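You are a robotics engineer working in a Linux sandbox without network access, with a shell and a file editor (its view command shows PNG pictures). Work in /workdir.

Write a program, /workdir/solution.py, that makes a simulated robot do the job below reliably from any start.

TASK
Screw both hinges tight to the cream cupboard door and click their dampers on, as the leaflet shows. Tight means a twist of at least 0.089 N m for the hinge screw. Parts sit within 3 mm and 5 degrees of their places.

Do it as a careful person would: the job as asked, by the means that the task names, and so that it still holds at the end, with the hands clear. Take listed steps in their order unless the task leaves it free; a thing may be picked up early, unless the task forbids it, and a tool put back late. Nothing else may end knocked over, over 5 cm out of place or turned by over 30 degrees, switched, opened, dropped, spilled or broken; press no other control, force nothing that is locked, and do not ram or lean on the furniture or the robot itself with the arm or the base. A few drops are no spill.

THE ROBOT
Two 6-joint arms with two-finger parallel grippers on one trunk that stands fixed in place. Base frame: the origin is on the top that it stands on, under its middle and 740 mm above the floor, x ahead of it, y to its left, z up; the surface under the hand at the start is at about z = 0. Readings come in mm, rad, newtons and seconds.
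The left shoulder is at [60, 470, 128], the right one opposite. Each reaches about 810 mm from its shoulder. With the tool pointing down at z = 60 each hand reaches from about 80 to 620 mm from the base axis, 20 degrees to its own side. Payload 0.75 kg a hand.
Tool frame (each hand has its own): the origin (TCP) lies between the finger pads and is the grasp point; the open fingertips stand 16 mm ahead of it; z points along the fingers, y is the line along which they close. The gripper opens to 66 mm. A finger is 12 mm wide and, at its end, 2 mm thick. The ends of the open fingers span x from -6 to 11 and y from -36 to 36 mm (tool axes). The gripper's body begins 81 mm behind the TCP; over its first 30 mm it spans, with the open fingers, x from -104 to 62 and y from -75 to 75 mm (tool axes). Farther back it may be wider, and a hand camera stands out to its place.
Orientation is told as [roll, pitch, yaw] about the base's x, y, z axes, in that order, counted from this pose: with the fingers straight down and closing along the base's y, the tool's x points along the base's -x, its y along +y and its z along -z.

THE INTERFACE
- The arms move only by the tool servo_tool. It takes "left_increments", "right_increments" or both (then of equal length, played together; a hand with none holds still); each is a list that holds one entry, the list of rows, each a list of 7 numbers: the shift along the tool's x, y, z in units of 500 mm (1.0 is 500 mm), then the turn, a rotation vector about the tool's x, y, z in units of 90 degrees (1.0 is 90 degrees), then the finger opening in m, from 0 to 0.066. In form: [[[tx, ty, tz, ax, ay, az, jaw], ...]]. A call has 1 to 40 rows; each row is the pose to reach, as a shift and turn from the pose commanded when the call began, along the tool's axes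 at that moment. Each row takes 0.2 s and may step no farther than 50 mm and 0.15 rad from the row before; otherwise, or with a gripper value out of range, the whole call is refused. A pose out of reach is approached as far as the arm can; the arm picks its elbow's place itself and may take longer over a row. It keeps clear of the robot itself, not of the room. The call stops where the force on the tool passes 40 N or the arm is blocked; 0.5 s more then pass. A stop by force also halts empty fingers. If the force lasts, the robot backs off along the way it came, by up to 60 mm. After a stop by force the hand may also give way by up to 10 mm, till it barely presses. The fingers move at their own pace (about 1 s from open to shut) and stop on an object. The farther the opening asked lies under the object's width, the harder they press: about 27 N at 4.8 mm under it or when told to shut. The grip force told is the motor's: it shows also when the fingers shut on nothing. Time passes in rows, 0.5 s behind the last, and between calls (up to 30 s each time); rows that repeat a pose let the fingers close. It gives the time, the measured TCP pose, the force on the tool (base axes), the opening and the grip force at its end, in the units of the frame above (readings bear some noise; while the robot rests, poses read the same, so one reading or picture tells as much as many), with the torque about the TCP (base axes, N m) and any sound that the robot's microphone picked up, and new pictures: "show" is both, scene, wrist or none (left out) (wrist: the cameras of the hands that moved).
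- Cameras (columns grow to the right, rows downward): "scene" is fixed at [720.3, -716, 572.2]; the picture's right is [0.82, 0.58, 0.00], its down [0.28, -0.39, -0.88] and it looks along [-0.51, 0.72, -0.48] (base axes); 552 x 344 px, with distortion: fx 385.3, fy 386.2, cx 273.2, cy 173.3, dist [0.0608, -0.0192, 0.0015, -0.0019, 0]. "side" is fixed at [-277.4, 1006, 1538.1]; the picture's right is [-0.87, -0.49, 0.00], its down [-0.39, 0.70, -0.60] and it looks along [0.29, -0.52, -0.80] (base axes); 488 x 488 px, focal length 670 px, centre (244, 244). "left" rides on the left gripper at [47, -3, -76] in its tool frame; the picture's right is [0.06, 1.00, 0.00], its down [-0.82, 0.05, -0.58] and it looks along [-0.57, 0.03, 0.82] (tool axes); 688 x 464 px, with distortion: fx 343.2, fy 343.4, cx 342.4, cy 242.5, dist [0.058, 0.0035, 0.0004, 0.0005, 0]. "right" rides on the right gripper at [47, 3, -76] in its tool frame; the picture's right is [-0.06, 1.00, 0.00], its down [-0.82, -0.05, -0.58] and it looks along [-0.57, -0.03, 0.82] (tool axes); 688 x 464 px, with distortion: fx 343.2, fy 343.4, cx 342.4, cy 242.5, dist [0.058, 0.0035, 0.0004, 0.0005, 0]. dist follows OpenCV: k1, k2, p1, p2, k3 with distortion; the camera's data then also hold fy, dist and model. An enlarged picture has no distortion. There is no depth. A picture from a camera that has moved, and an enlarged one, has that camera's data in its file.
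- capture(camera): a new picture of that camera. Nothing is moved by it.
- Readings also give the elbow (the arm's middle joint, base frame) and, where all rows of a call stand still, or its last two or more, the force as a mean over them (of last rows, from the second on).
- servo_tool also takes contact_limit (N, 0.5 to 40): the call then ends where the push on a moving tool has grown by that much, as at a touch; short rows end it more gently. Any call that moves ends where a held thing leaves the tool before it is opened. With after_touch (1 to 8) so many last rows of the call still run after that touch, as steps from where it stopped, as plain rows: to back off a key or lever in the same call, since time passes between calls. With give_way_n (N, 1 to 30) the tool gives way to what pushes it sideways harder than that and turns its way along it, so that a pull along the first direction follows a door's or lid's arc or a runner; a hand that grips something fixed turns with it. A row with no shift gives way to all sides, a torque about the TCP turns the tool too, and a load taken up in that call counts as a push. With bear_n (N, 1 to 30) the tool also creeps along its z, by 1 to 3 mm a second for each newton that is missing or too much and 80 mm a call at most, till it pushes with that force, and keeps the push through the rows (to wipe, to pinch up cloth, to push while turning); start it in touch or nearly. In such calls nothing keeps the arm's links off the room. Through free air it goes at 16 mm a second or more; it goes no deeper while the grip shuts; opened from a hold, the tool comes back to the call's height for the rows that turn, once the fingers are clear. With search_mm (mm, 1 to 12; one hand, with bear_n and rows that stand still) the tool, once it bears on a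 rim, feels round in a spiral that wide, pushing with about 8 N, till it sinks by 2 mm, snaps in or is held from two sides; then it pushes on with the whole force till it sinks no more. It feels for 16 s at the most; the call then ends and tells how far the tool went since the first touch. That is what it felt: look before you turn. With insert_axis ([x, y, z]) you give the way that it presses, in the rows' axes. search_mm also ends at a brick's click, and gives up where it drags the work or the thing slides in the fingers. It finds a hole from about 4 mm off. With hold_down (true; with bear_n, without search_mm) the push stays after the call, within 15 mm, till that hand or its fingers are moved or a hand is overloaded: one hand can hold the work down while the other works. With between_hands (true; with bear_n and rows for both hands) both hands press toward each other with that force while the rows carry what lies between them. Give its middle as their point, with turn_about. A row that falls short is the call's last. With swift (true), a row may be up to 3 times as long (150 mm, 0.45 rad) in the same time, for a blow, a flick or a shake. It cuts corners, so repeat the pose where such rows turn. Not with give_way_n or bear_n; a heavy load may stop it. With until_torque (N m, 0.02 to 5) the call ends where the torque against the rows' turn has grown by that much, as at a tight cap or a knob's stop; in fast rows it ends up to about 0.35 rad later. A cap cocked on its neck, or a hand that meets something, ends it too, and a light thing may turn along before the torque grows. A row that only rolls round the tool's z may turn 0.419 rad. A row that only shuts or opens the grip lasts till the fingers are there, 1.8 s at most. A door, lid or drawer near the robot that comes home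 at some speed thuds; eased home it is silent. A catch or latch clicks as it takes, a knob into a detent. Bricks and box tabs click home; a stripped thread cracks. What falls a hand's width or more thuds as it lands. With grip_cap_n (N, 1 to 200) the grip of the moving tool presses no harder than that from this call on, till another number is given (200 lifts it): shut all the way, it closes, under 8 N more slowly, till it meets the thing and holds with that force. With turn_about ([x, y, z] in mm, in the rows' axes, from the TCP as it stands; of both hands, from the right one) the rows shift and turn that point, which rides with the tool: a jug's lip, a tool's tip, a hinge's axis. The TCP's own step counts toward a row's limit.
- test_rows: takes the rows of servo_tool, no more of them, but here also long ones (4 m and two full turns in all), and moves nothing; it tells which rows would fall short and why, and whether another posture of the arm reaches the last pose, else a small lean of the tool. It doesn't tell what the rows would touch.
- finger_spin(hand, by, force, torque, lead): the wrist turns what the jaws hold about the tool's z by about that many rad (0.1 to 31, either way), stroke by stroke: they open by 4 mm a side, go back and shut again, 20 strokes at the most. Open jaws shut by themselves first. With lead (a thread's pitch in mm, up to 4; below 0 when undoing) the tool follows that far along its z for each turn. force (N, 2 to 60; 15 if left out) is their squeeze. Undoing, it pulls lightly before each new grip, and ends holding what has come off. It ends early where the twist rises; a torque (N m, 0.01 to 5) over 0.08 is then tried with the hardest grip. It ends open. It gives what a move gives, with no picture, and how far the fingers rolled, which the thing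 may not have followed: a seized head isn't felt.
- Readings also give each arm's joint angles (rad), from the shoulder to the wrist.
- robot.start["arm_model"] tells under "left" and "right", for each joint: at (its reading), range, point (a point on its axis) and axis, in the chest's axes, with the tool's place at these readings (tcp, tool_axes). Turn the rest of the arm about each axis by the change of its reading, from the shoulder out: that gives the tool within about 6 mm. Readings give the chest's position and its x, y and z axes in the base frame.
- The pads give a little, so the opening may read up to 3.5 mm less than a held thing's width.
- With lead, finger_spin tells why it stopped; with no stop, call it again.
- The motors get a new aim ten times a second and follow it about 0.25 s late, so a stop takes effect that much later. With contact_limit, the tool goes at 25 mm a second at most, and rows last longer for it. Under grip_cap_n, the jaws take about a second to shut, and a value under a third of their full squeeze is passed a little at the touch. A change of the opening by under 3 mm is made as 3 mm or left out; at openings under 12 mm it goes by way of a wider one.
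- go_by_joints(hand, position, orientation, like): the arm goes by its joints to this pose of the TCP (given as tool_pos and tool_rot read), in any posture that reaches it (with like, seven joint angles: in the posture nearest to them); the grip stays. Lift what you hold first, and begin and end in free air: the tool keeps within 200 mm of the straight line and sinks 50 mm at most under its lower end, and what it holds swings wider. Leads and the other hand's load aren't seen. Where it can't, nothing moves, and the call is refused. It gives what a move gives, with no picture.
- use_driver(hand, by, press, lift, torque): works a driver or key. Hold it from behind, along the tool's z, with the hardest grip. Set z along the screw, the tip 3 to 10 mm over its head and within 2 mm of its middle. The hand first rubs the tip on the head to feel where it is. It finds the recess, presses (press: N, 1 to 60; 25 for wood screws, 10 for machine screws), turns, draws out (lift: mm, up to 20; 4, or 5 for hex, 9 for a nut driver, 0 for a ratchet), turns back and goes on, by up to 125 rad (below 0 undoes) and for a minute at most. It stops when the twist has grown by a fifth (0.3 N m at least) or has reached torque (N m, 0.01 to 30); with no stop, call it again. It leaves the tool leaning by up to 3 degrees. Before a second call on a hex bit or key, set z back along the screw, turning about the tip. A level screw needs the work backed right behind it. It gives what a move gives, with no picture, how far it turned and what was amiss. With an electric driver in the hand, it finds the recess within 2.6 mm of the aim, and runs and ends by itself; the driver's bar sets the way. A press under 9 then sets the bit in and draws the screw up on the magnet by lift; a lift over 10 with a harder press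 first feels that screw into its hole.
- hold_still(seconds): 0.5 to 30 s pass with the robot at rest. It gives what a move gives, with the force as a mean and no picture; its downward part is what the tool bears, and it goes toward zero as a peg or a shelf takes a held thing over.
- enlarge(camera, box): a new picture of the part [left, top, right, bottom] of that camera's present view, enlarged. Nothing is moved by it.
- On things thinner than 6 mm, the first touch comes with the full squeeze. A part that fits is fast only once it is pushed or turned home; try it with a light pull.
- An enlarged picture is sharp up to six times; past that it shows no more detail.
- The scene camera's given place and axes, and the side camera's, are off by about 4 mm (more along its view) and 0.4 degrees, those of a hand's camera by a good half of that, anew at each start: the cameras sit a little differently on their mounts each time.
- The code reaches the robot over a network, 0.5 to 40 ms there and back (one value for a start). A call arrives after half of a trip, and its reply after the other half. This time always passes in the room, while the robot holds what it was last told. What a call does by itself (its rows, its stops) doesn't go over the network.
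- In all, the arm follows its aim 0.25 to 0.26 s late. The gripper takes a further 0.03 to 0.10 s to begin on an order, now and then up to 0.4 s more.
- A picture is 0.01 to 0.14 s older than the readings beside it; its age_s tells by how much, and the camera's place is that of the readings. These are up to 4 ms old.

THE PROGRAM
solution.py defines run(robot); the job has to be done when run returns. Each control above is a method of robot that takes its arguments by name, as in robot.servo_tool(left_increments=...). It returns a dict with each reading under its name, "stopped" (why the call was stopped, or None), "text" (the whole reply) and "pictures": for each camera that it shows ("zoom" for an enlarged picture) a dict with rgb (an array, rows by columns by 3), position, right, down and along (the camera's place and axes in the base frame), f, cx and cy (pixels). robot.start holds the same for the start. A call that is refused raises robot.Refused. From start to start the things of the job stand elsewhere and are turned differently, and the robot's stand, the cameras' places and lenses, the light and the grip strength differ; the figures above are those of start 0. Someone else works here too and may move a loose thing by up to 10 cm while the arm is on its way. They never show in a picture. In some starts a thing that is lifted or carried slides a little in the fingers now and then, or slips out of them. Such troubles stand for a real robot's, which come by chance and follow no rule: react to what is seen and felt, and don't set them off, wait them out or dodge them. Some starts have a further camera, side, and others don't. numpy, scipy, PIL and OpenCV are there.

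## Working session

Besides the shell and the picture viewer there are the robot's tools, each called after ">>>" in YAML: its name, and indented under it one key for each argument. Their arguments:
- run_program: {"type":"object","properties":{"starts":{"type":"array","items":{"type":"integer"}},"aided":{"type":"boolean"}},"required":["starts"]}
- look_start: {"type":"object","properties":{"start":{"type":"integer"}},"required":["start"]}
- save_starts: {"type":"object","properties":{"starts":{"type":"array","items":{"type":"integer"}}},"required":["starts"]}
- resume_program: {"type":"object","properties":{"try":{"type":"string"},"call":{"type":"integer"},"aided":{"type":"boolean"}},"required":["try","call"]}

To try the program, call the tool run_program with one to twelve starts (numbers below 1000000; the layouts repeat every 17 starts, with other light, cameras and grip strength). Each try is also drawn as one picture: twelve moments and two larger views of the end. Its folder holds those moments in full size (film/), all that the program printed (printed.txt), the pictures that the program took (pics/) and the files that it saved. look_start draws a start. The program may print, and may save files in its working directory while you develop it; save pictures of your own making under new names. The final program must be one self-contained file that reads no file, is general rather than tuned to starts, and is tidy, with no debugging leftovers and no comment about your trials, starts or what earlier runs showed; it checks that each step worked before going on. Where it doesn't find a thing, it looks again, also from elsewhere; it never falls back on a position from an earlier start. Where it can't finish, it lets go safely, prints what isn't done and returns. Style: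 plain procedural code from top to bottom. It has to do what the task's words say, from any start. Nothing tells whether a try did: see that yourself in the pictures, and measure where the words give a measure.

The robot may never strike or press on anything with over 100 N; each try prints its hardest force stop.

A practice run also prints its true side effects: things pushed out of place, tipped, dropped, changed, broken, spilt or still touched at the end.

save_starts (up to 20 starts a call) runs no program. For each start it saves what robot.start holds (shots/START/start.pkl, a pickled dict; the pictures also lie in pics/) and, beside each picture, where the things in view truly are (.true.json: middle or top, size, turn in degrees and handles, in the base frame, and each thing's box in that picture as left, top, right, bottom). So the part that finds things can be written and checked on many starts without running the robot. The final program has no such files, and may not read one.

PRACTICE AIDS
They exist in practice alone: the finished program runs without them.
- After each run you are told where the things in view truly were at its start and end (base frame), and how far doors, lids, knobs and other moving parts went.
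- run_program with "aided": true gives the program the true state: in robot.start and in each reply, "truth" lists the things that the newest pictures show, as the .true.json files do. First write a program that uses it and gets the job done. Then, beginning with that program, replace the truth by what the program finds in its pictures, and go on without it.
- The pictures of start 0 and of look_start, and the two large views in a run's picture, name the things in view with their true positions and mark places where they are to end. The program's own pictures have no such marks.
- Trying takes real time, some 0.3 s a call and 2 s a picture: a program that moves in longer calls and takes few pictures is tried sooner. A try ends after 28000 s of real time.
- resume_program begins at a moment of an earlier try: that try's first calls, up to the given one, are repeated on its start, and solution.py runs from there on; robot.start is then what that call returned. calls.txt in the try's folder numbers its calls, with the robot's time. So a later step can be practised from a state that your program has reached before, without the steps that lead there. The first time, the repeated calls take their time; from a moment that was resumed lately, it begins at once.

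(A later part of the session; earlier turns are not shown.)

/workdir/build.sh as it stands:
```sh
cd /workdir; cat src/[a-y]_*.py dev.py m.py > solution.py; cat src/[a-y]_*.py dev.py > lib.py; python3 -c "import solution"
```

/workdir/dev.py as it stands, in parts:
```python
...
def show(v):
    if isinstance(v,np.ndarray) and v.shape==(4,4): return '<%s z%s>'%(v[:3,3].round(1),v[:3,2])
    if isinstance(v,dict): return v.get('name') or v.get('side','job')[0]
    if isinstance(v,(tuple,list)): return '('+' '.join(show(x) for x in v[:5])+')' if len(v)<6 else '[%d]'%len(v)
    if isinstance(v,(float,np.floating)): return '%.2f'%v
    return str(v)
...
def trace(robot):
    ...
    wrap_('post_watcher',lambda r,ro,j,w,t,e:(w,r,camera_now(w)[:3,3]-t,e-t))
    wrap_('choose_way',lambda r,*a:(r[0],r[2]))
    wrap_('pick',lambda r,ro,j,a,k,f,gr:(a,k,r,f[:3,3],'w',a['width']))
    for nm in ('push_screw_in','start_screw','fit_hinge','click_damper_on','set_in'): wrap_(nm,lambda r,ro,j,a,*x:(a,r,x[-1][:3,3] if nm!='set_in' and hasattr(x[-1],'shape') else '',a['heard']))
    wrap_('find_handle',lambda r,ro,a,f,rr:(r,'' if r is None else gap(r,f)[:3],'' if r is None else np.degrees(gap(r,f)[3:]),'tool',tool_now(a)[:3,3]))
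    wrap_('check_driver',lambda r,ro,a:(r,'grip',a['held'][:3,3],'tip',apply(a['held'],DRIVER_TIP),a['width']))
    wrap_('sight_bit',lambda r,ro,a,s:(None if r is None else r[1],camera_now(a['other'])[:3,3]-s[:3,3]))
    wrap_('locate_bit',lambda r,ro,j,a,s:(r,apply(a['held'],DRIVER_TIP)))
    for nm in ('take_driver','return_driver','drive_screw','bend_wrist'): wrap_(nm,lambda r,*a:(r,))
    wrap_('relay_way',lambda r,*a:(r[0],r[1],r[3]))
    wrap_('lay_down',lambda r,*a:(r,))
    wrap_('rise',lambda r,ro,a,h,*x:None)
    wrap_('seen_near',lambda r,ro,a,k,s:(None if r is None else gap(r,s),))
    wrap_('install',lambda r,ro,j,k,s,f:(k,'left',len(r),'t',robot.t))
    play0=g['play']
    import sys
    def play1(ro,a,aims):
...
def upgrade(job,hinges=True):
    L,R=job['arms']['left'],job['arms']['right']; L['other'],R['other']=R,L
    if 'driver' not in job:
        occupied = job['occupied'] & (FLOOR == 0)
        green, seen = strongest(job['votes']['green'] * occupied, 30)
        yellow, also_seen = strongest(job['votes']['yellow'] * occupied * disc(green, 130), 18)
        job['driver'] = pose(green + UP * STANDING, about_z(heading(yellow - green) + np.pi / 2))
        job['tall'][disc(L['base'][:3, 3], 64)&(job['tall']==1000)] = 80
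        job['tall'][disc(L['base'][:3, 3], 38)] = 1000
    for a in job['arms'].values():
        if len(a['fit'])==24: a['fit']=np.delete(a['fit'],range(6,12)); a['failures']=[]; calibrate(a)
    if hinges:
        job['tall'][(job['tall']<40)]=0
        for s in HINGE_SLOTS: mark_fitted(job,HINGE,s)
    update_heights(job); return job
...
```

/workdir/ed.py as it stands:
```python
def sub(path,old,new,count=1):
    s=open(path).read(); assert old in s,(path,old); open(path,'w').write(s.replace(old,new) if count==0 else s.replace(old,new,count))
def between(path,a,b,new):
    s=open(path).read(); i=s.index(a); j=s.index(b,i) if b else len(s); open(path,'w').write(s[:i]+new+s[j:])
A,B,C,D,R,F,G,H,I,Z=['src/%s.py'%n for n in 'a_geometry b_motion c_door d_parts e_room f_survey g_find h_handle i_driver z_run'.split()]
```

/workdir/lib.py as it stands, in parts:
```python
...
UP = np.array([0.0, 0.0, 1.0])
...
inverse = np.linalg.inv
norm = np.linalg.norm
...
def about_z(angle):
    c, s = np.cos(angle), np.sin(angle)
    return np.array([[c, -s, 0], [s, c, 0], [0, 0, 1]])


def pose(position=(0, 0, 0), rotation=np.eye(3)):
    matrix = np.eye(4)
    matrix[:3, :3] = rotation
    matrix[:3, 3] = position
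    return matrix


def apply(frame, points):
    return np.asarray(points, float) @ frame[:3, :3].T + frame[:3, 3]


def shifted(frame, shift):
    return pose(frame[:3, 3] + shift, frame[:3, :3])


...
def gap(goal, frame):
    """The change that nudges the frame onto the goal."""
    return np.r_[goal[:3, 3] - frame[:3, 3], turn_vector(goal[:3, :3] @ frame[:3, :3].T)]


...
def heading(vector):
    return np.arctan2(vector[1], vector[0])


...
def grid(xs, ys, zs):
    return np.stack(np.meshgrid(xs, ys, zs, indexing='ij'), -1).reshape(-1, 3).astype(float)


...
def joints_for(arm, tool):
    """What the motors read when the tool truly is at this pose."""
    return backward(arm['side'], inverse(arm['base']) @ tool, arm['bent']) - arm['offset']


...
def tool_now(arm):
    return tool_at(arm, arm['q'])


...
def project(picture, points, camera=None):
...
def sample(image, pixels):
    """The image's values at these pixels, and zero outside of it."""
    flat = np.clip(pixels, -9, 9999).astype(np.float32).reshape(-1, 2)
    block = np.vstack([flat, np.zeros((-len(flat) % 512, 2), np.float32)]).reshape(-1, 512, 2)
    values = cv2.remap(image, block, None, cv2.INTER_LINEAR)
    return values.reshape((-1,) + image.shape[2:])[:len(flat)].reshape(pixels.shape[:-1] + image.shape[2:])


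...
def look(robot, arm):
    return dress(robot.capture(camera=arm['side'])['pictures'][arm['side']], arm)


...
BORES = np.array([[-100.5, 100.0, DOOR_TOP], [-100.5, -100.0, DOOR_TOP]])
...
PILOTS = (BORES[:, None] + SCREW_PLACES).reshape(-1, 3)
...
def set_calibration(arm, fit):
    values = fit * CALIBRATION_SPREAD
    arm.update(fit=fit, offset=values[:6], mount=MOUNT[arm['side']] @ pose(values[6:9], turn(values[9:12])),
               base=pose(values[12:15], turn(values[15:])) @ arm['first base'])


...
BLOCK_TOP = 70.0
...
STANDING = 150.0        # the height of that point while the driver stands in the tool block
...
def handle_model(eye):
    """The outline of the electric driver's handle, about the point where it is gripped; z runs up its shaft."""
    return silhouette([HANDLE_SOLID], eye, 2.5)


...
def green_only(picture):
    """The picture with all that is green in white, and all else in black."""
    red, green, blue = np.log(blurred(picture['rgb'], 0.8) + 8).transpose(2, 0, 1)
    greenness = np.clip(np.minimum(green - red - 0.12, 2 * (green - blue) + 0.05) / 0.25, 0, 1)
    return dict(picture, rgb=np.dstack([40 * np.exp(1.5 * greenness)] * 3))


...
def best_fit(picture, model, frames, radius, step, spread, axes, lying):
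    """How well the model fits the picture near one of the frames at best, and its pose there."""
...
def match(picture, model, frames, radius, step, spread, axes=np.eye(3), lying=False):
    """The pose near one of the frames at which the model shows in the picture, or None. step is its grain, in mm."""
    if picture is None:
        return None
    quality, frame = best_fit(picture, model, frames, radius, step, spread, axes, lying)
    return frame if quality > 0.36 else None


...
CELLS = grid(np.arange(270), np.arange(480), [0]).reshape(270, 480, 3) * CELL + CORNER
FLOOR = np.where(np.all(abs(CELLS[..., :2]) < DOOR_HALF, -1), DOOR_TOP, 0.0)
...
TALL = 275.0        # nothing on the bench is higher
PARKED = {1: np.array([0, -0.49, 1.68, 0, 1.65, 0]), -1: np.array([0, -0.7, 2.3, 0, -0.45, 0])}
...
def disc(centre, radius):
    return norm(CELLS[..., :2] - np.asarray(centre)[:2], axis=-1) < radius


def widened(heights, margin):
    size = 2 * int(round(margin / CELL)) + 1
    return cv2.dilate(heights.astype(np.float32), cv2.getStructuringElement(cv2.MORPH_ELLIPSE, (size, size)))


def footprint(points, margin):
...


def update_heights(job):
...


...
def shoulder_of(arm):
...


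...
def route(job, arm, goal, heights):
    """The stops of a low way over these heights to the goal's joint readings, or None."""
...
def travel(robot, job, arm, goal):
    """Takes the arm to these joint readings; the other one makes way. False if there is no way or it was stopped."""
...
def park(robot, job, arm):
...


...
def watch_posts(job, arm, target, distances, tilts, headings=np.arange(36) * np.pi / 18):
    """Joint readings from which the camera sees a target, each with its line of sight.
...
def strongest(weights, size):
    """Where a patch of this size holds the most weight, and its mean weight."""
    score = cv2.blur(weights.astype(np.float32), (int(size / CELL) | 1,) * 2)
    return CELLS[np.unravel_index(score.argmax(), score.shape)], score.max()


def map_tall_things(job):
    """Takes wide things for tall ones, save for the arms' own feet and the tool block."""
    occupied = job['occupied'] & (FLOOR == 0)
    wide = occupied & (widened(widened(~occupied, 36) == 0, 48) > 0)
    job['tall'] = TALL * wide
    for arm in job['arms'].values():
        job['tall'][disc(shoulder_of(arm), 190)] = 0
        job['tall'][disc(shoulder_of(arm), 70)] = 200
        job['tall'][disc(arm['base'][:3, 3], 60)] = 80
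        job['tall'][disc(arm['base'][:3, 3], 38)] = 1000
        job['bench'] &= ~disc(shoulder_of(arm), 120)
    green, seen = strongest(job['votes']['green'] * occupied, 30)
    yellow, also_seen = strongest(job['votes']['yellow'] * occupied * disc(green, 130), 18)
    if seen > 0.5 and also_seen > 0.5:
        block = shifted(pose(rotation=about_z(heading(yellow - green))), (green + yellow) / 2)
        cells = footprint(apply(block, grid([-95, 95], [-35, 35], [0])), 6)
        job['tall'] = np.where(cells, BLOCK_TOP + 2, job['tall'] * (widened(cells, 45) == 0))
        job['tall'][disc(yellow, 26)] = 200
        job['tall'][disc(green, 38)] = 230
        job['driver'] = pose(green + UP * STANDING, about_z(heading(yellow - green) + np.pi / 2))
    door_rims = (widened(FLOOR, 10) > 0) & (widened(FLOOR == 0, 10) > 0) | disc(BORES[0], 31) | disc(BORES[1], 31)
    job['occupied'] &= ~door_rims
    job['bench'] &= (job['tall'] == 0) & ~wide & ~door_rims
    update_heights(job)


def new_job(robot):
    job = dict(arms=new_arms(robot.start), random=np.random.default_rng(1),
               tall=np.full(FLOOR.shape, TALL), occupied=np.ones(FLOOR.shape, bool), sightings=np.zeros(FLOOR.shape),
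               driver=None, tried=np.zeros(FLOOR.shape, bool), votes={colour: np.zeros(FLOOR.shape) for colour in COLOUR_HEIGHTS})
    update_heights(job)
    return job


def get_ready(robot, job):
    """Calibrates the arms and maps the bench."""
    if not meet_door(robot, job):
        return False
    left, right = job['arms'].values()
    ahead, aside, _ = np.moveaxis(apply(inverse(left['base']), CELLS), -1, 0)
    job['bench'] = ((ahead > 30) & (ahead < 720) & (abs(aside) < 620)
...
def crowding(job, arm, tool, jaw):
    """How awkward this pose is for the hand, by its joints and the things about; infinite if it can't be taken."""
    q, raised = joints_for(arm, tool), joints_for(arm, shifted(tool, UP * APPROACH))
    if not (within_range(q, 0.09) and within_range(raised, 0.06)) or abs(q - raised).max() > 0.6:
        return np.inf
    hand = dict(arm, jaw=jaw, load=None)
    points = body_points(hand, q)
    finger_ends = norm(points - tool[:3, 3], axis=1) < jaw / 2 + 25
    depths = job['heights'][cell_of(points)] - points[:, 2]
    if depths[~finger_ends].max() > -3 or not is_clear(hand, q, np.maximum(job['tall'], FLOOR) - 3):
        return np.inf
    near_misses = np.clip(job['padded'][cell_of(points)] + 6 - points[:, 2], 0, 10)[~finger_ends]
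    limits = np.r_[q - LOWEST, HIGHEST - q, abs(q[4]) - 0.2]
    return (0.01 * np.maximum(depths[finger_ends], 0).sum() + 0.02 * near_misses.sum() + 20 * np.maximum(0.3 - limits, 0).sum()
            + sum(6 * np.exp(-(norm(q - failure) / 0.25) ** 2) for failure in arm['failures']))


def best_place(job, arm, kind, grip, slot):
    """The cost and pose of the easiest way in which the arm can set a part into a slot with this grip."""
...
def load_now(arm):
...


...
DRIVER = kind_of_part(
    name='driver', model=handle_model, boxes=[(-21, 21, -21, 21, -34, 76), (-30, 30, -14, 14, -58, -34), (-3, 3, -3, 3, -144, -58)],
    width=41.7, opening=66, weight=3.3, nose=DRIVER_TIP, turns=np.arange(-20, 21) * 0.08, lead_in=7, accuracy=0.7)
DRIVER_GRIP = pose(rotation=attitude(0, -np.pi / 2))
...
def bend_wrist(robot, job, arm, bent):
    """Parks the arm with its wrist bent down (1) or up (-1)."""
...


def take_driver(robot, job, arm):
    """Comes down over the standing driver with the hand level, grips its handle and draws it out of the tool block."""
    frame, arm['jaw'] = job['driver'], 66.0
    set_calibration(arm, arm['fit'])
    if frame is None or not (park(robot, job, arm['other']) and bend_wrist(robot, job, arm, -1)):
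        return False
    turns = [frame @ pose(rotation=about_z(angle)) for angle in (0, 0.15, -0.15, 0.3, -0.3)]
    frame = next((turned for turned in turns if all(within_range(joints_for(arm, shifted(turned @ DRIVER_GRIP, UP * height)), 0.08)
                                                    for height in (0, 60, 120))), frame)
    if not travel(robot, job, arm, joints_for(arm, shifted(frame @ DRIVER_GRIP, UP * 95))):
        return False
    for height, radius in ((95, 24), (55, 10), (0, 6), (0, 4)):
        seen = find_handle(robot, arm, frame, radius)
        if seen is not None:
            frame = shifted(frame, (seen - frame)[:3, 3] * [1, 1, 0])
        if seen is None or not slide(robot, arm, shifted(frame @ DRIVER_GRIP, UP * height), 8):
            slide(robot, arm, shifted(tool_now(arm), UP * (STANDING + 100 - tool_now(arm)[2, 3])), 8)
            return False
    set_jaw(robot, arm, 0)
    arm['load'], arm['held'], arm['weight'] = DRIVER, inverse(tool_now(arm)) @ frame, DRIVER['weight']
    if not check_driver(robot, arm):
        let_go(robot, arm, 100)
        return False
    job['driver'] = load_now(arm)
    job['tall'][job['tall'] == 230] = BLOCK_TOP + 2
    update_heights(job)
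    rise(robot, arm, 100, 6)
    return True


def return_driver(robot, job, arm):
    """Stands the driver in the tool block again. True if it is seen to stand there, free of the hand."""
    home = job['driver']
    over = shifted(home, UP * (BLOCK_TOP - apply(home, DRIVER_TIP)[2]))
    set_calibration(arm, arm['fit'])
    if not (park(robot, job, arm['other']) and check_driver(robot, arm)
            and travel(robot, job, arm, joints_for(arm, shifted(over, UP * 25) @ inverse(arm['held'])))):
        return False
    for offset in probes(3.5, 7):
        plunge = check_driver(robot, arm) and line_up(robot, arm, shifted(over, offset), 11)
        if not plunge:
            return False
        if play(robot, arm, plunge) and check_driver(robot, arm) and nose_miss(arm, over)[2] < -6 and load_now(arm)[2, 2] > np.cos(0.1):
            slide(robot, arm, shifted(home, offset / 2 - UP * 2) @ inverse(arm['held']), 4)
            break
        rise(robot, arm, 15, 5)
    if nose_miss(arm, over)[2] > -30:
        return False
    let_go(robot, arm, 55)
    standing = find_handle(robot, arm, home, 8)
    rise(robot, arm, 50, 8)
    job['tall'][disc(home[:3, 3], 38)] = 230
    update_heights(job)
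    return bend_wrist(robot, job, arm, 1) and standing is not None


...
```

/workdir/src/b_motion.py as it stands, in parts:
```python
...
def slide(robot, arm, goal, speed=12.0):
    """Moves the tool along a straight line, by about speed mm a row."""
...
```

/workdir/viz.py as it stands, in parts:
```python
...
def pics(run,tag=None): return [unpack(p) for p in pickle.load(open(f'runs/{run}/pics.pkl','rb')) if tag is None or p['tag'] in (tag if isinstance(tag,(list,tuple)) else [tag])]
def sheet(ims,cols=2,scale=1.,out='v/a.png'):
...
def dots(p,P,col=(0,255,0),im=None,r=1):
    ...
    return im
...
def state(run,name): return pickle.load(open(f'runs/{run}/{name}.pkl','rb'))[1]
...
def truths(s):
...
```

```bash
cd /workdir && python3 - <<'E'
from ed import *
sub(H,"+ 20 * np.maximum(0.3 - limits, 0).sum()\n            + sum(","+ 20 * np.maximum(0.3 - limits, 0).sum()\n            + 0.3 * abs(q[3]) + sum(")
E
sh build.sh; cat > t.py <<'E'
from viz import *
for s in (0,1,2,4,16):
    j=upgrade(state(f'041_start{s}','hinges'),hinges=False)
    T,d=truths(s); dr=[t for t in T if t['name']=='electric cross screwdriver'][0]
    R=j['arms']['right']; R['bent']=-1; R['q']=PARKED[-1].copy(); L=j['arms']['left']; L['q']=PARKED[1].copy()
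    print(s,j['driver'][:3,3]-dr['p'],np.degrees(heading(j['driver'][:3,0])),dr['yaw']+90)
    for h in (0,95): print('  ',joints_for(R,shifted(j['driver']@DRIVER_GRIP,UP*h)))
    print('  route',route(j,R,joints_for(R,shifted(j['driver']@DRIVER_GRIP,UP*95)),j['roomy']))
    R['load']=DRIVER; R['held']=inverse(DRIVER_GRIP)
    for p in PILOTS:
        c,pl=best_place(j,R,DRIVER,DRIVER_GRIP,pose(p+UP*(16.6+144)))
        R['q']=joints_for(R,shifted(pl,UP*14)@DRIVER_GRIP); t=time.time()
        P=watch_posts(j,L,p+UP*16,(170,330),(0.7,1.2)); hs=np.degrees([heading(-x) for q,x in P])
        print('   ',p[:2],round(c,2),R['q'],len(P),hs.min().round(),hs.max().round(),round(time.time()-t,1))
E
python3 t.py
```

```text
0 [16. 24. -9.] 16.189206257026935 33.0
   [ 0.88  0.18  2.45  0.78 -1.14 -0.28]
   [ 0.89 -0.11  2.36  0.95 -0.87 -0.6 ]
  route [array([ 0.89, -0.15,  2.33,  0.99, -0.83, -0.66]), array([ 0.89, -0.11,  2.36,  0.95, -0.87, -0.6 ])]
    [-94.5 124. ] 0.26 [ 1.02  0.82  1.09 -0.92 -0.54  0.96] 41 -170.0 170.0 0.1
    [-94.5  76. ] 0.02 [ 1.1   0.61  1.47 -0.06 -0.49  0.17] 41 -180.0 170.0 0.1
    [-94.5 -76. ] 0.02 [ 1.    0.26  2.09  0.07 -0.75  0.05] 41 40.0 160.0 0.1
    [ -94.5 -124. ] 0.01 [ 0.92  0.16  2.25 -0.03 -0.81  0.12] 41 40.0 160.0 0.1
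1 [-1. 12. -9.] -5.355825042855192 -6.0
   [ 0.97  0.08  2.63  1.04 -1.38 -0.38]
   [ 0.97 -0.28  2.53  1.18 -1.2  -0.82]
  route [array([ 0.97, -0.4 ,  2.41,  1.28, -1.13, -1.07]), array([ 0.97, -0.28,  2.53,  1.18, -1.2 , -0.82])]
    [-94.5 124. ] 0.01 [ 1.15  0.48  1.71 -0.02 -0.64 -0.02] 41 -180.0 150.0 0.1
    [-94.5  76. ] 0.02 [ 1.14  0.37  1.9   0.09 -0.73 -0.1 ] 41 -180.0 170.0 0.1
    [-94.5 -76. ] 0.02 [ 0.95  0.05  2.41 -0.08 -0.91  0.02] 41 40.0 150.0 0.1
    [ -94.5 -124. ] 0.01 [ 0.9  -0.06  2.54 -0.05 -0.94  0.  ] 41 50.0 160.0 0.1
2 [-6.  5. -9.] -5.52754015165618 -11.0
   [ 0.92  0.2   2.42  1.03 -1.25 -0.46]
   [ 0.92 -0.09  2.33  1.15 -1.09 -0.82]
  route [array([ 0.92, -0.2 ,  2.24,  1.25, -1.02, -1.05]), array([ 0.92, -0.09,  2.33,  1.15, -1.09, -0.82])]
    [-94.5 124. ] 0.02 [ 1.12  0.5   1.68 -0.06 -0.56  0.  ] 41 -180.0 150.0 0.1
    [-94.5  76. ] 0.01 [ 1.11  0.39  1.87  0.05 -0.65 -0.08] 41 -180.0 170.0 0.1
    [-94.5 -76. ] 0.02 [ 0.97  0.07  2.38  0.06 -0.83 -0.07] 41 40.0 150.0 0.1
    [ -94.5 -124. ] 0.03 [ 0.91 -0.03  2.51  0.09 -0.87 -0.09] 41 50.0 150.0 0.1
4 [-8. -2. -9.] 39.559667968994496 36.0
   [ 0.07 -0.01  2.78 -0.59 -1.28  0.2 ]
   [ 0.07 -0.44  2.65 -0.8  -0.87  0.63]
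  route [array([ 0.07, -0.48,  2.62, -0.86, -0.82,  0.71]), array([ 0.07, -0.44,  2.65, -0.8 , -0.87,  0.63])]
    [-94.5 124. ] 0.02 [ 1.11  0.47  1.72  0.06 -0.63 -0.03] 41 -180.0 170.0 0.1
    [-94.5  76. ] 0.0 [ 1.06  0.36  1.91 -0.02 -0.72  0.03] 41 30.0 170.0 0.1
    [-94.5 -76. ] 0.0 [ 0.9   0.04  2.41 -0.   -0.9   0.01] 41 40.0 160.0 0.1
    [ -94.5 -124. ] 0.01 [ 0.84 -0.06  2.55  0.03 -0.93 -0.01] 41 40.0 150.0 0.1
16 [-3. 20. -9.] 7.907162702958452 9.0
   [ 0.91  0.01  2.74  0.87 -1.37 -0.33]
   [ 0.91 -0.39  2.62  1.07 -1.05 -0.79]
  route [array([ 0.91, -0.47,  2.56,  1.16, -0.98, -0.95]), array([ 0.91, -0.39,  2.62,  1.07, -1.05, -0.79])]
    [-94.5 124. ] 0.03 [ 1.1   0.46  1.74 -0.09 -0.71  0.06] 41 -180.0 160.0 0.1
    [-94.5  76. ] 0.01 [ 1.09  0.35  1.93  0.02 -0.78 -0.03] 41 20.0 170.0 0.1
    [-94.5 -76. ] 0.01 [ 0.94  0.03  2.44  0.05 -0.96 -0.05] 41 50.0 150.0 0.1
    [ -94.5 -124. ] 0.02 [ 0.89 -0.08  2.57  0.08 -0.99 -0.07] 41 50.0 150.0 0.1
```

```bash
cd /workdir && cat > t.py <<'E'
from ed import *
between(F,'def map_tall_things(','def new_job(','''def map_tall_things(job):
    """Takes wide things for tall ones, save for the arms' own feet, and guesses where the electric driver stands."""
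    occupied = job['occupied'] & (FLOOR == 0)
    wide = occupied & (widened(widened(~occupied, 36) == 0, 48) > 0)
    job['tall'] = TALL * wide
    for arm in job['arms'].values():
        job['tall'][disc(shoulder_of(arm), 190)] = 0
        job['tall'][disc(shoulder_of(arm), 70)] = 200
        job['tall'][disc(arm['base'][:3, 3], 60)] = 80
        job['tall'][disc(arm['base'][:3, 3], 38)] = 1000
        job['bench'] &= ~disc(shoulder_of(arm), 120)
    green = strongest(job['votes']['green'] * occupied, 30)
    yellow = strongest(job['votes']['yellow'] * occupied * disc(green, 130), 18)
    job['driver'] = pose(green + UP * STANDING, about_z(heading(yellow - green) + np.pi / 2))
    door_rims = (widened(FLOOR, 10) > 0) & (widened(FLOOR == 0, 10) > 0) | disc(BORES[0], 31) | disc(BORES[1], 31)
    job['occupied'] &= ~door_rims
    job['bench'] &= (job['tall'] == 0) & ~wide & ~door_rims
    update_heights(job)


def map_tool_block(job, driver_height):
    """Enters the tool block in the map, with the electric driver and the hand driver that stands to its right."""
    block = footprint(apply(job['driver'], grid([-35, 35], [-138, 52], [0])), 6)
    job['tall'] = np.where(block, BLOCK_TOP + 2, job['tall'] * (widened(block, 45) == 0))
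    job['tall'][disc(apply(job['driver'], [0, -85, 0]), 24)] = 200
    job['tall'][disc(job['driver'][:3, 3], 34)] = driver_height
    job['bench'] &= ~block
    update_heights(job)


def locate_driver(robot, job):
    """Looks for the electric driver round where it is thought to stand. False if it doesn't show."""
    arm, target = job['arms']['right'], job['driver'][:3, 3] + UP * 30
    arm['jaw'] = 66.0
    set_calibration(arm, arm['fit'])
    frames = [job['driver'] @ pose(rotation=about_z(step * 0.15)) for step in range(-4, 5)]
    for q, _ in watch_posts(dict(job, tall=FLOOR), arm, target, (260, 340), (0.3, 0.8))[:4]:
        if travel(robot, job, arm, q):
            frame = match(green_only(look(robot, arm)), handle_model, frames, 110, 2.0, [8, 8, 0.3, 0, 0, 0.15], lying=True)
            if frame is not None:
                job['driver'] = frame
                map_tool_block(job, 230)
                return True
    return False


''')
sub(F,"    return CELLS[np.unravel_index(score.argmax(), score.shape)], score.max()","    return CELLS[np.unravel_index(score.argmax(), score.shape)]")
sub(F,'"""Where a patch of this size holds the most weight, and its mean weight."""','"""Where a patch of this size holds the most weight."""')
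sub(F,"driver=None, ","")
sub(F,"""    map_tall_things(job)
    for arm in (right, left):
        park(robot, job, arm['other'])
""","""    map_tall_things(job)
    park(robot, job, left)
    locate_driver(robot, job)
    for arm in (right, left):
        park(robot, job, arm['other'])
""")
sub(I,"""    frame, arm['jaw'] = job['driver'], 66.0
    set_calibration(arm, arm['fit'])
    if frame is None or not (park(robot, job, arm['other']) and bend_wrist(robot, job, arm, -1)):
        return False
    turns = [frame @ pose""","""    if not (park(robot, job, arm['other']) and locate_driver(robot, job) and bend_wrist(robot, job, arm, -1)):
        return False
    turns = [job['driver'] @ pose""")
sub(I,"for height in (0, 60, 120))), frame)","for height in (0, 60, 120))), turns[0])")
sub(I,"((95, 24), (55, 10), (0, 6), (0, 4))","((55, 16), (0, 8), (0, 5))")
sub(I,"""    job['driver'] = load_now(arm)
    job['tall'][job['tall'] == 230] = BLOCK_TOP + 2
    update_heights(job)
""","""    job['home'] = load_now(arm)
    map_tool_block(job, BLOCK_TOP + 2)
""")
sub(I,"home = job['driver']","home = job['home']")
sub(I,"""    job['tall'][disc(home[:3, 3], 38)] = 230
    update_heights(job)
""","""    map_tool_block(job, 230)
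""")
sub(I,"""        if seen is None or not slide(robot, arm, shifted(frame @ DRIVER_GRIP, UP * height), 8):
""","""        goals = [shifted(frame @ DRIVER_GRIP, UP * up) for up in (tool_now(arm)[2, 3] - STANDING, height)]
        if seen is None or not all(slide(robot, arm, goal, 8) for goal in goals):
""")
between('dev.py',"    if 'driver' not in job:","    for a in job['arms'].values():","")
sub('dev.py',"'bend_wrist')","'bend_wrist','locate_driver')")
E
python3 t.py; sh build.sh; cat > t.py <<'E'
from viz import *
# handle fits on old survey pictures
ims=[]
for s in (0,1,2,4,16):
    T,d=truths(s); dr=[t for t in T if t['name']=='electric cross screwdriver'][0]; ye=[t for t in T if t['name']=='cross screwdriver'][0];bl=[t for t in T if t['name']=='tool block'][0]
    F=pose(dr['p']-UP*9,about_z(np.radians(dr['yaw']+90)))
    print(s,'yellow',apply(inverse(F),ye['p']),'block',apply(inverse(F),bl['p']))
    for p in pics(f'041_start{s}','survey'):
        u=project(p,F[:3,3]); 
        if sample(p['free'],u[None])[0]>0.5 and norm(p['pose'][:3,3]-F[:3,3])<400:
            g=green_only(p); t=time.time()
            q,f=best_fit(g,handle_model,[shifted(F,[20,-30,0])@pose(rotation=about_z(0.2+k*0.15)) for k in range(-4,5)],110,2.0,[8,8,0.3,0,0,0.15],np.eye(3),True)
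            print('  ',round(q,2),gap(f,F)[:3],np.degrees(gap(f,F)[5]).round(1),round(time.time()-t,1))
            ims.append(dots(p,apply(f,handle_model(apply(inverse(f),p['pose'][:3,3]))[0]),(255,0,0),np.clip(g['rgb'],0,255).astype(np.uint8)//2+p['rgb']//2))
sheet(ims[:12],4,0.5)
E
python3 t.py
```

```text
0 yellow [  1.29 -84.3  -49.  ] block [   1.07  -42.42 -115.  ]
   0.92 [ 3.84  2.05 -0.32] -3.2 0.2
   0.7 [ 7.42  3.11 -0.23] -3.9 0.2
   0.64 [ 3.61  2.57 -0.36] 1.1 0.2
1 yellow [  1.82 -84.27 -49.  ] block [   1.51  -43.08 -115.  ]
   0.92 [ 0.7   2.03 -1.43] -0.9 0.2
   0.9 [ 0.81  2.17 -0.98] 2.8 0.2
   0.75 [4.44 0.76 0.01] 2.0 0.2
   0.59 [ 3.29  0.88 -1.3 ] -1.0 0.2
2 yellow [  2.09 -84.15 -49.  ] block [   2.12  -42.37 -115.  ]
   0.3 [ 2.78  2.65 -0.38] -9.0 0.2
   0.56 [ 0.6   1.22 -0.55] 9.4 0.2
   0.75 [ 2.5   2.84 -0.27] -7.0 0.2
4 yellow [  0.48 -84.4  -49.  ] block [   0.46  -43.6  -115.  ]
   0.65 [ 0.76 -0.93 -1.02] 1.9 0.2
   0.75 [ 2.53  1.52 -0.12] 0.5 0.2
   0.71 [ 2.38  3.03 -0.5 ] 5.1 0.2
   0.91 [ 2.1   1.25 -1.24] 1.1 0.2
16 yellow [ -0.14 -84.01 -49.  ] block [   0.19  -43.57 -115.  ]
   0.79 [-0.06  0.15 -0.68] 4.5 0.2
   0.28 [  5.74 -35.73   0.  ] -0.2 0.1
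```

View /workdir/v/a.png

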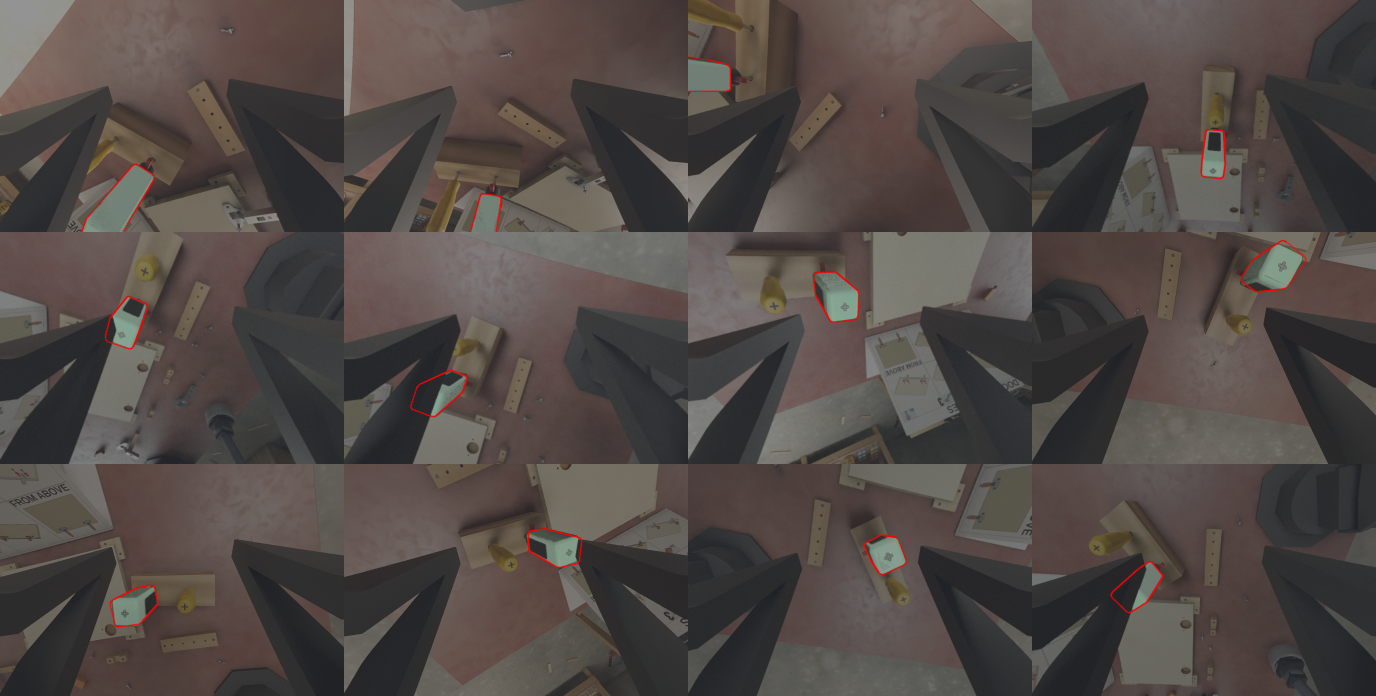

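>>> run_program:
  starts: [0,1,2,4,5,6]
  aided: true

```text
start 0: the program ran to its end; ended at 1229 s after 593 calls; force stops 0; side effects: none; picture: runs/044_start0/film.png
truly, at the start (base frame, mm): cup hinge middle [133.0, 316.0, 11.0], turned -147.0 degrees; cup hinge middle [365.0, 456.0, 11.0], turned 85.0 degrees; hinge damper middle [604.0, 325.0, 9.0], turned 45.0 degrees; hinge screw middle [131.0, -233.0, 4.0], turned 65.0 degrees; hinge screw middle [177.0, -354.0, 3.0], turned -100.0 degrees; hinge damper middle [415.0, 317.0, 9.0], turned 52.0 degrees; hinge screw middle [259.0, 43.0, 3.0], turned 24.0 degrees; electric cross screwdriver middle [390.0, -229.0, 159.0], turned -57.0 degrees; way bar (green end pushed in: it drives in; red: o middle [387.0, -231.0, 108.0], slid to 5.0 (shut -5.0, open 5.0); cupboard door middle [430.0, 80.0, 9.0], turned -90.0 degrees; tool block middle [414.0, -264.0, 35.0], turned -58.0 degrees; cross screwdriver middle [437.0, -299.0, 101.0], turned -58.0 degrees; leaflet middle [687.0, 9.0, 133.0], turned -90.0 degrees
truly, at the end (base frame, mm): cup hinge middle [295.0, -20.0, 22.0], turned -90.0 degrees; cup hinge middle [295.0, 180.0, 22.0], turned -90.0 degrees; hinge damper middle [604.0, 325.0, 9.0], turned 45.0 degrees; hinge screw middle [177.0, -354.0, 3.0], turned -100.0 degrees; hinge damper middle [415.0, 317.0, 9.0], turned 52.0 degrees; way bar (green end pushed in: it drives in; red: o middle [387.0, -231.0, 108.0], slid to 5.0 (shut -5.0, open 5.0); electric cross screwdriver middle [390.0, -229.0, 159.0], turned -57.0 degrees; tool block middle [414.0, -264.0, 35.0], turned -58.0 degrees; cross screwdriver middle [437.0, -299.0, 101.0], turned -58.0 degrees
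truly, parts that move: way bar (green end pushed in: it drives in; red: o slides from -5 (shut) to 5 (open) mm: 5 at the start, 5 to 5 on the way, 5 at the end; electric cross screwdriver shaft turns from 0 (shut) to 360 (open) degrees: 0 at the start, 0 to 0 on the way, 0 at the end
ready True [(15, np.float64(0.55)), (15, np.float64(0.74))]
saved cal call 119 t 300.6
saved hinges call 193 t 425.4
saved screws call 593 t 1229.4

start 1: the program crashed; ended at 1280 s after 586 calls; force stops 1, the hardest at 54 N; side effects: hinge tools power is still touched; hinge tools power/shaft is still touched; picture: runs/044_start1/film.png
truly, at the start (base frame, mm): cup hinge middle [264.0, 358.0, 15.0], turned -117.0 degrees; cup hinge middle [152.0, -45.0, 11.0], turned -5.0 degrees; hinge damper middle [560.0, 271.0, 9.0], turned 54.0 degrees; hinge screw middle [192.0, -305.0, 3.0], turned -22.0 degrees; hinge screw middle [318.0, -244.0, 3.0], turned 6.0 degrees; hinge damper middle [388.0, 436.0, 9.0], turned -35.0 degrees; hinge screw middle [207.0, -244.0, 3.0], turned -126.0 degrees; hinge screw middle [137.0, -145.0, 3.0], turned -65.0 degrees; electric cross screwdriver middle [386.0, -332.0, 159.0], turned -96.0 degrees; way bar (green end pushed in: it drives in; red: o middle [382.0, -332.0, 108.0], slid to 5.0 (shut -5.0, open 5.0); electric cross screwdriver shaft middle [387.0, -333.0, 55.0], turned to 0.0 degrees (shut 0.0, open 360.0); cupboard door middle [430.0, -20.0, 9.0], turned -90.0 degrees; cross screwdriver middle [379.0, -416.0, 101.0], turned -96.0 degrees; tool block middle [383.0, -375.0, 35.0], turned -96.0 degrees; leaflet middle [701.0, -7.0, 133.0], turned -90.0 degrees
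truly, at the end (base frame, mm): cup hinge middle [294.0, -120.0, 22.0], turned -90.0 degrees; cup hinge middle [295.0, 80.0, 22.0], turned -90.0 degrees; hinge damper middle [560.0, 271.0, 9.0], turned 54.0 degrees; hinge screw middle [335.0, 55.0, 25.0], turned -58.0 degrees; hinge screw middle [336.0, -145.0, 25.0], turned 54.0 degrees; hinge damper middle [388.0, 436.0, 9.0], turned -35.0 degrees; hinge screw middle [335.0, 103.0, 25.0], turned -50.0 degrees; hinge screw middle [336.0, -97.0, 25.0], turned -79.0 degrees; electric cross screwdriver middle [344.0, -134.0, 191.0], turned -40.0 degrees; way bar (green end pushed in: it drives in; red: o middle [317.0, -169.0, 167.0], slid to 5.0 (shut -5.0, open 5.0); electric cross screwdriver shaft middle [292.0, -202.0, 132.0], turned to -2839.0 degrees (shut 0.0, open 360.0); cupboard door middle [430.0, -21.0, 9.0], turned -90.0 degrees; tool block middle [383.0, -375.0, 35.0], turned -96.0 degrees; cross screwdriver middle [379.0, -416.0, 101.0], turned -96.0 degrees; leaflet middle [701.0, -7.0, 133.0], turned -90.0 degrees
truly, parts that move: way bar (green end pushed in: it drives in; red: o slides from -5 (shut) to 5 (open) mm: 5 at the start, 5 to 5 on the way, 5 at the end; electric cross screwdriver shaft turns from 0 (shut) to 360 (open) degrees: 0 at the start, -2839 to 0 on the way, -2839 at the end
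ready True [(15, np.float64(0.76)), (15, np.float64(0.81))]
saved cal call 116 t 308.9
saved hinges call 220 t 496.7
saved screws call 515 t 1108.2
undriven 4
Traceback (most recent call last):
  File "solution.py", line 2023, in run
    try: main(robot)
         ~~~~^^^^^^^
  File "solution.py", line 2038, in main
    save(robot,'driven',job)
    ~~~~^^^^^^^^^^^^^^^^^^^^
  File "solution.py", line 1936, in save
    pickle.dump((robot.n,state,{k:{a:b for a,b in v.items()} for k,v in robot.start['pictures'].items()}),open(f'{name}.pkl','wb')); print('saved',name,'call',robot.n,'t',robot.t)
    ~~~~~~~~~~~^^^^^^^^^^^^^^^^^^^^^^^^^^^^^^^^^^^^^^^^^^^^^^^^^^^^^^^^^^^^^^^^^^^^^^^^^^^^^^^^^^^^^^^^^^^^^^^^^^^^^^^^^^^^^^^^^^^^
_pickle.PicklingError: Can't pickle <function handle_model at 0x7f1e893df6a0>: import of module '<run_path>' failed

start 2: the program crashed; ended at 1113 s after 507 calls; force stops 0; side effects: hinge tools power is still touched; picture: runs/044_start2/film.png
truly, at the start (base frame, mm): cup hinge middle [214.0, 290.0, 15.0], turned 109.0 degrees; cup hinge middle [443.0, 388.0, 11.0], turned 108.0 degrees; hinge damper middle [408.0, 202.0, 9.0], turned -174.0 degrees; hinge screw middle [188.0, -405.0, 3.0], turned -177.0 degrees; hinge damper middle [186.0, 37.0, 9.0], turned -37.0 degrees; hinge screw middle [412.0, -506.0, 3.0], turned 8.0 degrees; electric cross screwdriver middle [421.0, -286.0, 159.0], turned -101.0 degrees; way bar (green end pushed in: it drives in; red: o middle [417.0, -285.0, 108.0], slid to 5.0 (shut -5.0, open 5.0); cross screwdriver middle [407.0, -369.0, 101.0], turned -101.0 degrees; electric cross screwdriver shaft middle [422.0, -286.0, 55.0], turned to 0.0 degrees (shut 0.0, open 360.0); tool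 block middle [415.0, -328.0, 35.0], turned -101.0 degrees; cupboard door middle [430.0, -20.0, 9.0], turned -90.0 degrees; leaflet middle [689.0, 12.0, 133.0], turned -89.0 degrees
truly, at the end (base frame, mm): cup hinge middle [294.0, 80.0, 22.0], turned -91.0 degrees; cup hinge middle [295.0, -120.0, 22.0], turned -90.0 degrees; hinge damper middle [408.0, 202.0, 9.0], turned -174.0 degrees; hinge damper middle [186.0, 37.0, 9.0], turned -37.0 degrees; hinge screw middle [336.0, -145.0, 14.0], turned 140.0 degrees; hinge screw middle [336.0, -97.0, 25.0], turned 89.0 degrees; electric cross screwdriver middle [338.0, -144.0, 212.0], turned -44.0 degrees; way bar (green end pushed in: it drives in; red: o middle [335.0, -147.0, 161.0], slid to 5.0 (shut -5.0, open 5.0); electric cross screwdriver shaft middle [339.0, -143.0, 108.0], turned to -11430.2 degrees (shut 0.0, open 360.0); cupboard door middle [430.0, -20.0, 9.0], turned -90.0 degrees; cross screwdriver middle [407.0, -369.0, 101.0], turned -101.0 degrees; tool block middle [414.0, -328.0, 35.0], turned -101.0 degrees; leaflet middle [689.0, 12.0, 133.0], turned -89.0 degrees
truly, parts that move: way bar (green end pushed in: it drives in; red: o slides from -5 (shut) to 5 (open) mm: 5 at the start, 5 to 5 on the way, 5 at the end; electric cross screwdriver shaft turns from 0 (shut) to 360 (open) degrees: 0 at the start, -11430.2 to 0 on the way, -11430.2 at the end
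ready True [(15, np.float64(0.73)), (15, np.float64(0.66))]
saved cal call 120 t 324.9
saved hinges call 184 t 444.7
saved screws call 405 t 882.9
undriven 3
Traceback (most recent call last):
  File "solution.py", line 2023, in run
    try: main(robot)
         ~~~~^^^^^^^
  File "solution.py", line 2038, in main
    save(robot,'driven',job)
    ~~~~^^^^^^^^^^^^^^^^^^^^
  File "solution.py", line 1936, in save
    pickle.dump((robot.n,state,{k:{a:b for a,b in v.items()} for k,v in robot.start['pictures'].items()}),open(f'{name}.pkl','wb')); print('saved',name,'call',robot.n,'t',robot.t)
    ~~~~~~~~~~~^^^^^^^^^^^^^^^^^^^^^^^^^^^^^^^^^^^^^^^^^^^^^^^^^^^^^^^^^^^^^^^^^^^^^^^^^^^^^^^^^^^^^^^^^^^^^^^^^^^^^^^^^^^^^^^^^^^^
_pickle.PicklingError: Can't pickle <function handle_model at 0x7f1cdfe4f6a0>: import of module '<run_path>' failed

start 4: the program ran to its end; ended at 1865 s after 799 calls; force stops 0; side effects: none; picture: runs/044_start4/film.png
truly, at the start (base frame, mm): cup hinge middle [333.0, 342.0, 11.0], turned 69.0 degrees; cup hinge middle [261.0, 223.0, 15.0], turned 72.0 degrees; hinge damper middle [503.0, 262.0, 9.0], turned -50.0 degrees; hinge damper middle [393.0, 233.0, 9.0], turned -41.0 degrees; hinge screw middle [156.0, -214.0, 3.0], turned -104.0 degrees; cupboard door middle [430.0, -20.0, 9.0], turned -90.0 degrees; electric cross screwdriver middle [390.0, -324.0, 159.0], turned -54.0 degrees; way bar (green end pushed in: it drives in; red: o middle [386.0, -327.0, 108.0], slid to 5.0 (shut -5.0, open 5.0); electric cross screwdriver shaft middle [390.0, -324.0, 55.0], turned to 0.0 degrees (shut 0.0, open 360.0); cross screwdriver middle [440.0, -392.0, 101.0], turned -54.0 degrees; tool block middle [416.0, -359.0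, 35.0], turned -54.0 degrees; leaflet middle [692.0, -52.0, 133.0], turned -90.0 degrees
truly, at the end (base frame, mm): cup hinge middle [294.0, 79.0, 22.0], turned -90.0 degrees; cup hinge middle [295.0, -120.0, 22.0], turned -90.0 degrees; hinge damper middle [503.0, 262.0, 9.0], turned -50.0 degrees; hinge screw middle [335.0, 55.0, 25.0], turned -78.0 degrees; hinge screw middle [201.0, -426.0, 3.0], turned -8.0 degrees; hinge damper middle [393.0, 233.0, 9.0], turned -41.0 degrees; hinge screw middle [335.0, 103.0, 25.0], turned -9.0 degrees; hinge screw middle [336.0, -97.0, 25.0], turned 51.0 degrees; way bar (green end pushed in: it drives in; red: o middle [385.0, -327.0, 108.0], slid to 5.0 (shut -5.0, open 5.0); electric cross screwdriver middle [389.0, -326.0, 159.0], turned -63.0 degrees; electric cross screwdriver shaft middle [391.0, -324.0, 55.0], turned to 0.0 degrees (shut 0.0, open 360.0); tool block middle [416.0, -359.0, 35.0], turned -54.0 degrees; cross screwdriver middle [441.0, -391.0, 101.0], turned -54.0 degrees
truly, parts that move: way bar (green end pushed in: it drives in; red: o slides from -5 (shut) to 5 (open) mm: 5 at the start, 5 to 5 on the way, 5 at the end; electric cross screwdriver shaft turns from 0 (shut) to 360 (open) degrees: 0 at the start, 0 to 0 on the way, 0 at the end
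ready True [(15, np.float64(0.66)), (15, np.float64(0.65))]
saved cal call 114 t 283.2
saved hinges call 177 t 409.3
saved screws call 799 t 1864.5

start 5: the program ran to its end; ended at 2144 s after 898 calls; force stops 1, the hardest at 51 N; side effects: none; picture: runs/044_start5/film.png
truly, at the start (base frame, mm): cup hinge middle [213.0, 296.0, 11.0], turned 169.0 degrees; cup hinge middle [134.0, 137.0, 11.0], turned 73.0 degrees; hinge damper middle [425.0, 251.0, 9.0], turned 12.0 degrees; hinge screw middle [196.0, -422.0, 3.0], turned -104.0 degrees; hinge damper middle [524.0, 212.0, 9.0], turned -145.0 degrees; hinge screw middle [270.0, -429.0, 3.0], turned -54.0 degrees; electric cross screwdriver middle [396.0, -319.0, 159.0], turned -82.0 degrees; way bar (green end pushed in: it drives in; red: o middle [392.0, -320.0, 108.0], slid to 5.0 (shut -5.0, open 5.0); cupboard door middle [430.0, -20.0, 9.0], turned -90.0 degrees; electric cross screwdriver shaft middle [397.0, -319.0, 55.0], turned to 0.0 degrees (shut 0.0, open 360.0); cross screwdriver middle [409.0, -402.0, 101.0], turned -82.0 degrees; tool block middle [403.0, -361.0, 35.0], turned -82.0 degrees; leaflet middle [689.0, -42.0, 133.0], turned -90.0 degrees
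truly, at the end (base frame, mm): cup hinge middle [295.0, 80.0, 22.0], turned -90.0 degrees; cup hinge middle [295.0, -121.0, 22.0], turned -90.0 degrees; hinge damper middle [286.0, 80.0, 40.0], turned -90.0 degrees; hinge screw middle [336.0, -96.0, 25.0], turned -89.0 degrees; hinge damper middle [286.0, -120.0, 40.0], turned -90.0 degrees; hinge screw middle [336.0, -144.0, 25.0], turned 140.0 degrees; cupboard door middle [430.0, -20.0, 9.0], turned -90.0 degrees; way bar (green end pushed in: it drives in; red: o middle [392.0, -320.0, 108.0], slid to 5.0 (shut -5.0, open 5.0); electric cross screwdriver shaft middle [397.0, -319.0, 55.0], turned to 0.0 degrees (shut 0.0, open 360.0); electric cross screwdriver middle [396.0, -319.0, 159.0], turned -82.0 degrees; tool block middle [403.0, -361.0, 35.0], turned -82.0 degrees; cross screwdriver middle [409.0, -402.0, 101.0], turned -82.0 degrees; leaflet middle [689.0, -42.0, 133.0], turned -90.0 degrees
truly, parts that move: way bar (green end pushed in: it drives in; red: o slides from -5 (shut) to 5 (open) mm: 5 at the start, 5 to 5 on the way, 5 at the end; electric cross screwdriver shaft turns from 0 (shut) to 360 (open) degrees: 0 at the start, 0 to 0 on the way, 0 at the end
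ready True [(15, np.float64(0.69)), (15, np.float64(0.61))]
saved cal call 115 t 302.2
saved hinges call 180 t 440.7
saved screws call 804 t 1951.9
undriven 4
saved driven call 819 t 1988.8
dampers left 0
saved dampers call 898 t 2144.0

start 6: the program ran to its end; ended at 1284 s after 610 calls; force stops 0; side effects: none; picture: runs/044_start6/film.png
truly, at the start (base frame, mm): cup hinge middle [524.0, 346.0, 11.0], turned -81.0 degrees; cup hinge middle [234.0, 77.0, 11.0], turned 119.0 degrees; hinge damper middle [221.0, 215.0, 9.0], turned 54.0 degrees; hinge screw middle [215.0, -134.0, 3.0], turned -92.0 degrees; hinge screw middle [284.0, -38.0, 4.0], turned -102.0 degrees; hinge damper middle [490.0, 447.0, 9.0], turned 102.0 degrees; hinge screw middle [177.0, -38.0, 4.0], turned -159.0 degrees; hinge screw middle [89.0, -168.0, 3.0], turned 180.0 degrees; cupboard door middle [430.0, 30.0, 9.0], turned -90.0 degrees; electric cross screwdriver middle [466.0, -263.0, 159.0], turned -100.0 degrees; way bar (green end pushed in: it drives in; red: o middle [462.0, -262.0, 108.0], slid to 5.0 (shut -5.0, open 5.0); cross screwdriver middle [452.0, -346.0, 101.0], turned -100.0 degrees; tool block middle [460.0, -306.0, 35.0], turned -100.0 degrees; leaflet middle [707.0, 92.0, 133.0], turned -90.0 degrees
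truly, at the end (base frame, mm): cup hinge middle [294.0, 129.0, 22.0], turned -90.0 degrees; cup hinge middle [295.0, -70.0, 22.0], turned -90.0 degrees; hinge damper middle [286.0, 129.0, 40.0], turned -90.0 degrees; hinge screw middle [335.0, -47.0, 22.0], turned 1.0 degrees; hinge screw middle [335.0, 105.0, 14.0], turned -77.0 degrees; hinge damper middle [286.0, -70.0, 40.0], turned -90.0 degrees; hinge screw middle [335.0, -95.0, 24.0], turned 104.0 degrees; hinge screw middle [335.0, 153.0, 25.0], turned -45.0 degrees; cupboard door middle [430.0, 29.0, 9.0], turned -90.0 degrees; cross screwdriver middle [452.0, -345.0, 101.0], turned -100.0 degrees; electric cross screwdriver middle [470.0, -266.0, 159.0], turned -85.0 degrees; way bar (green end pushed in: it drives in; red: o middle [464.0, -265.0, 109.0], slid to 5.0 (shut -5.0, open 5.0); tool block middle [460.0, -305.0, 35.0], turned -100.0 degrees; electric cross screwdriver shaft middle [468.0, -264.0, 55.0], turned to -30956.3 degrees (shut 0.0, open 360.0); leaflet middle [707.0, 92.0, 133.0], turned -90.0 degrees
truly, parts that move: way bar (green end pushed in: it drives in; red: o slides from -5 (shut) to 5 (open) mm: 5 at the start, 5 to 5 on the way, 5 at the end; electric cross screwdriver shaft turns from 0 (shut) to 360 (open) degrees: 0 at the start, -30956.3 to 0 on the way, -30956.3 at the end
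ready True [(15, np.float64(0.53)), (15, np.float64(0.75))]
saved cal call 121 t 327.2
saved hinges call 165 t 400.0
saved screws call 381 t 829.2
undriven 4
saved driven call 539 t 1170.3
dampers left 0
saved dampers call 610 t 1284.4
```

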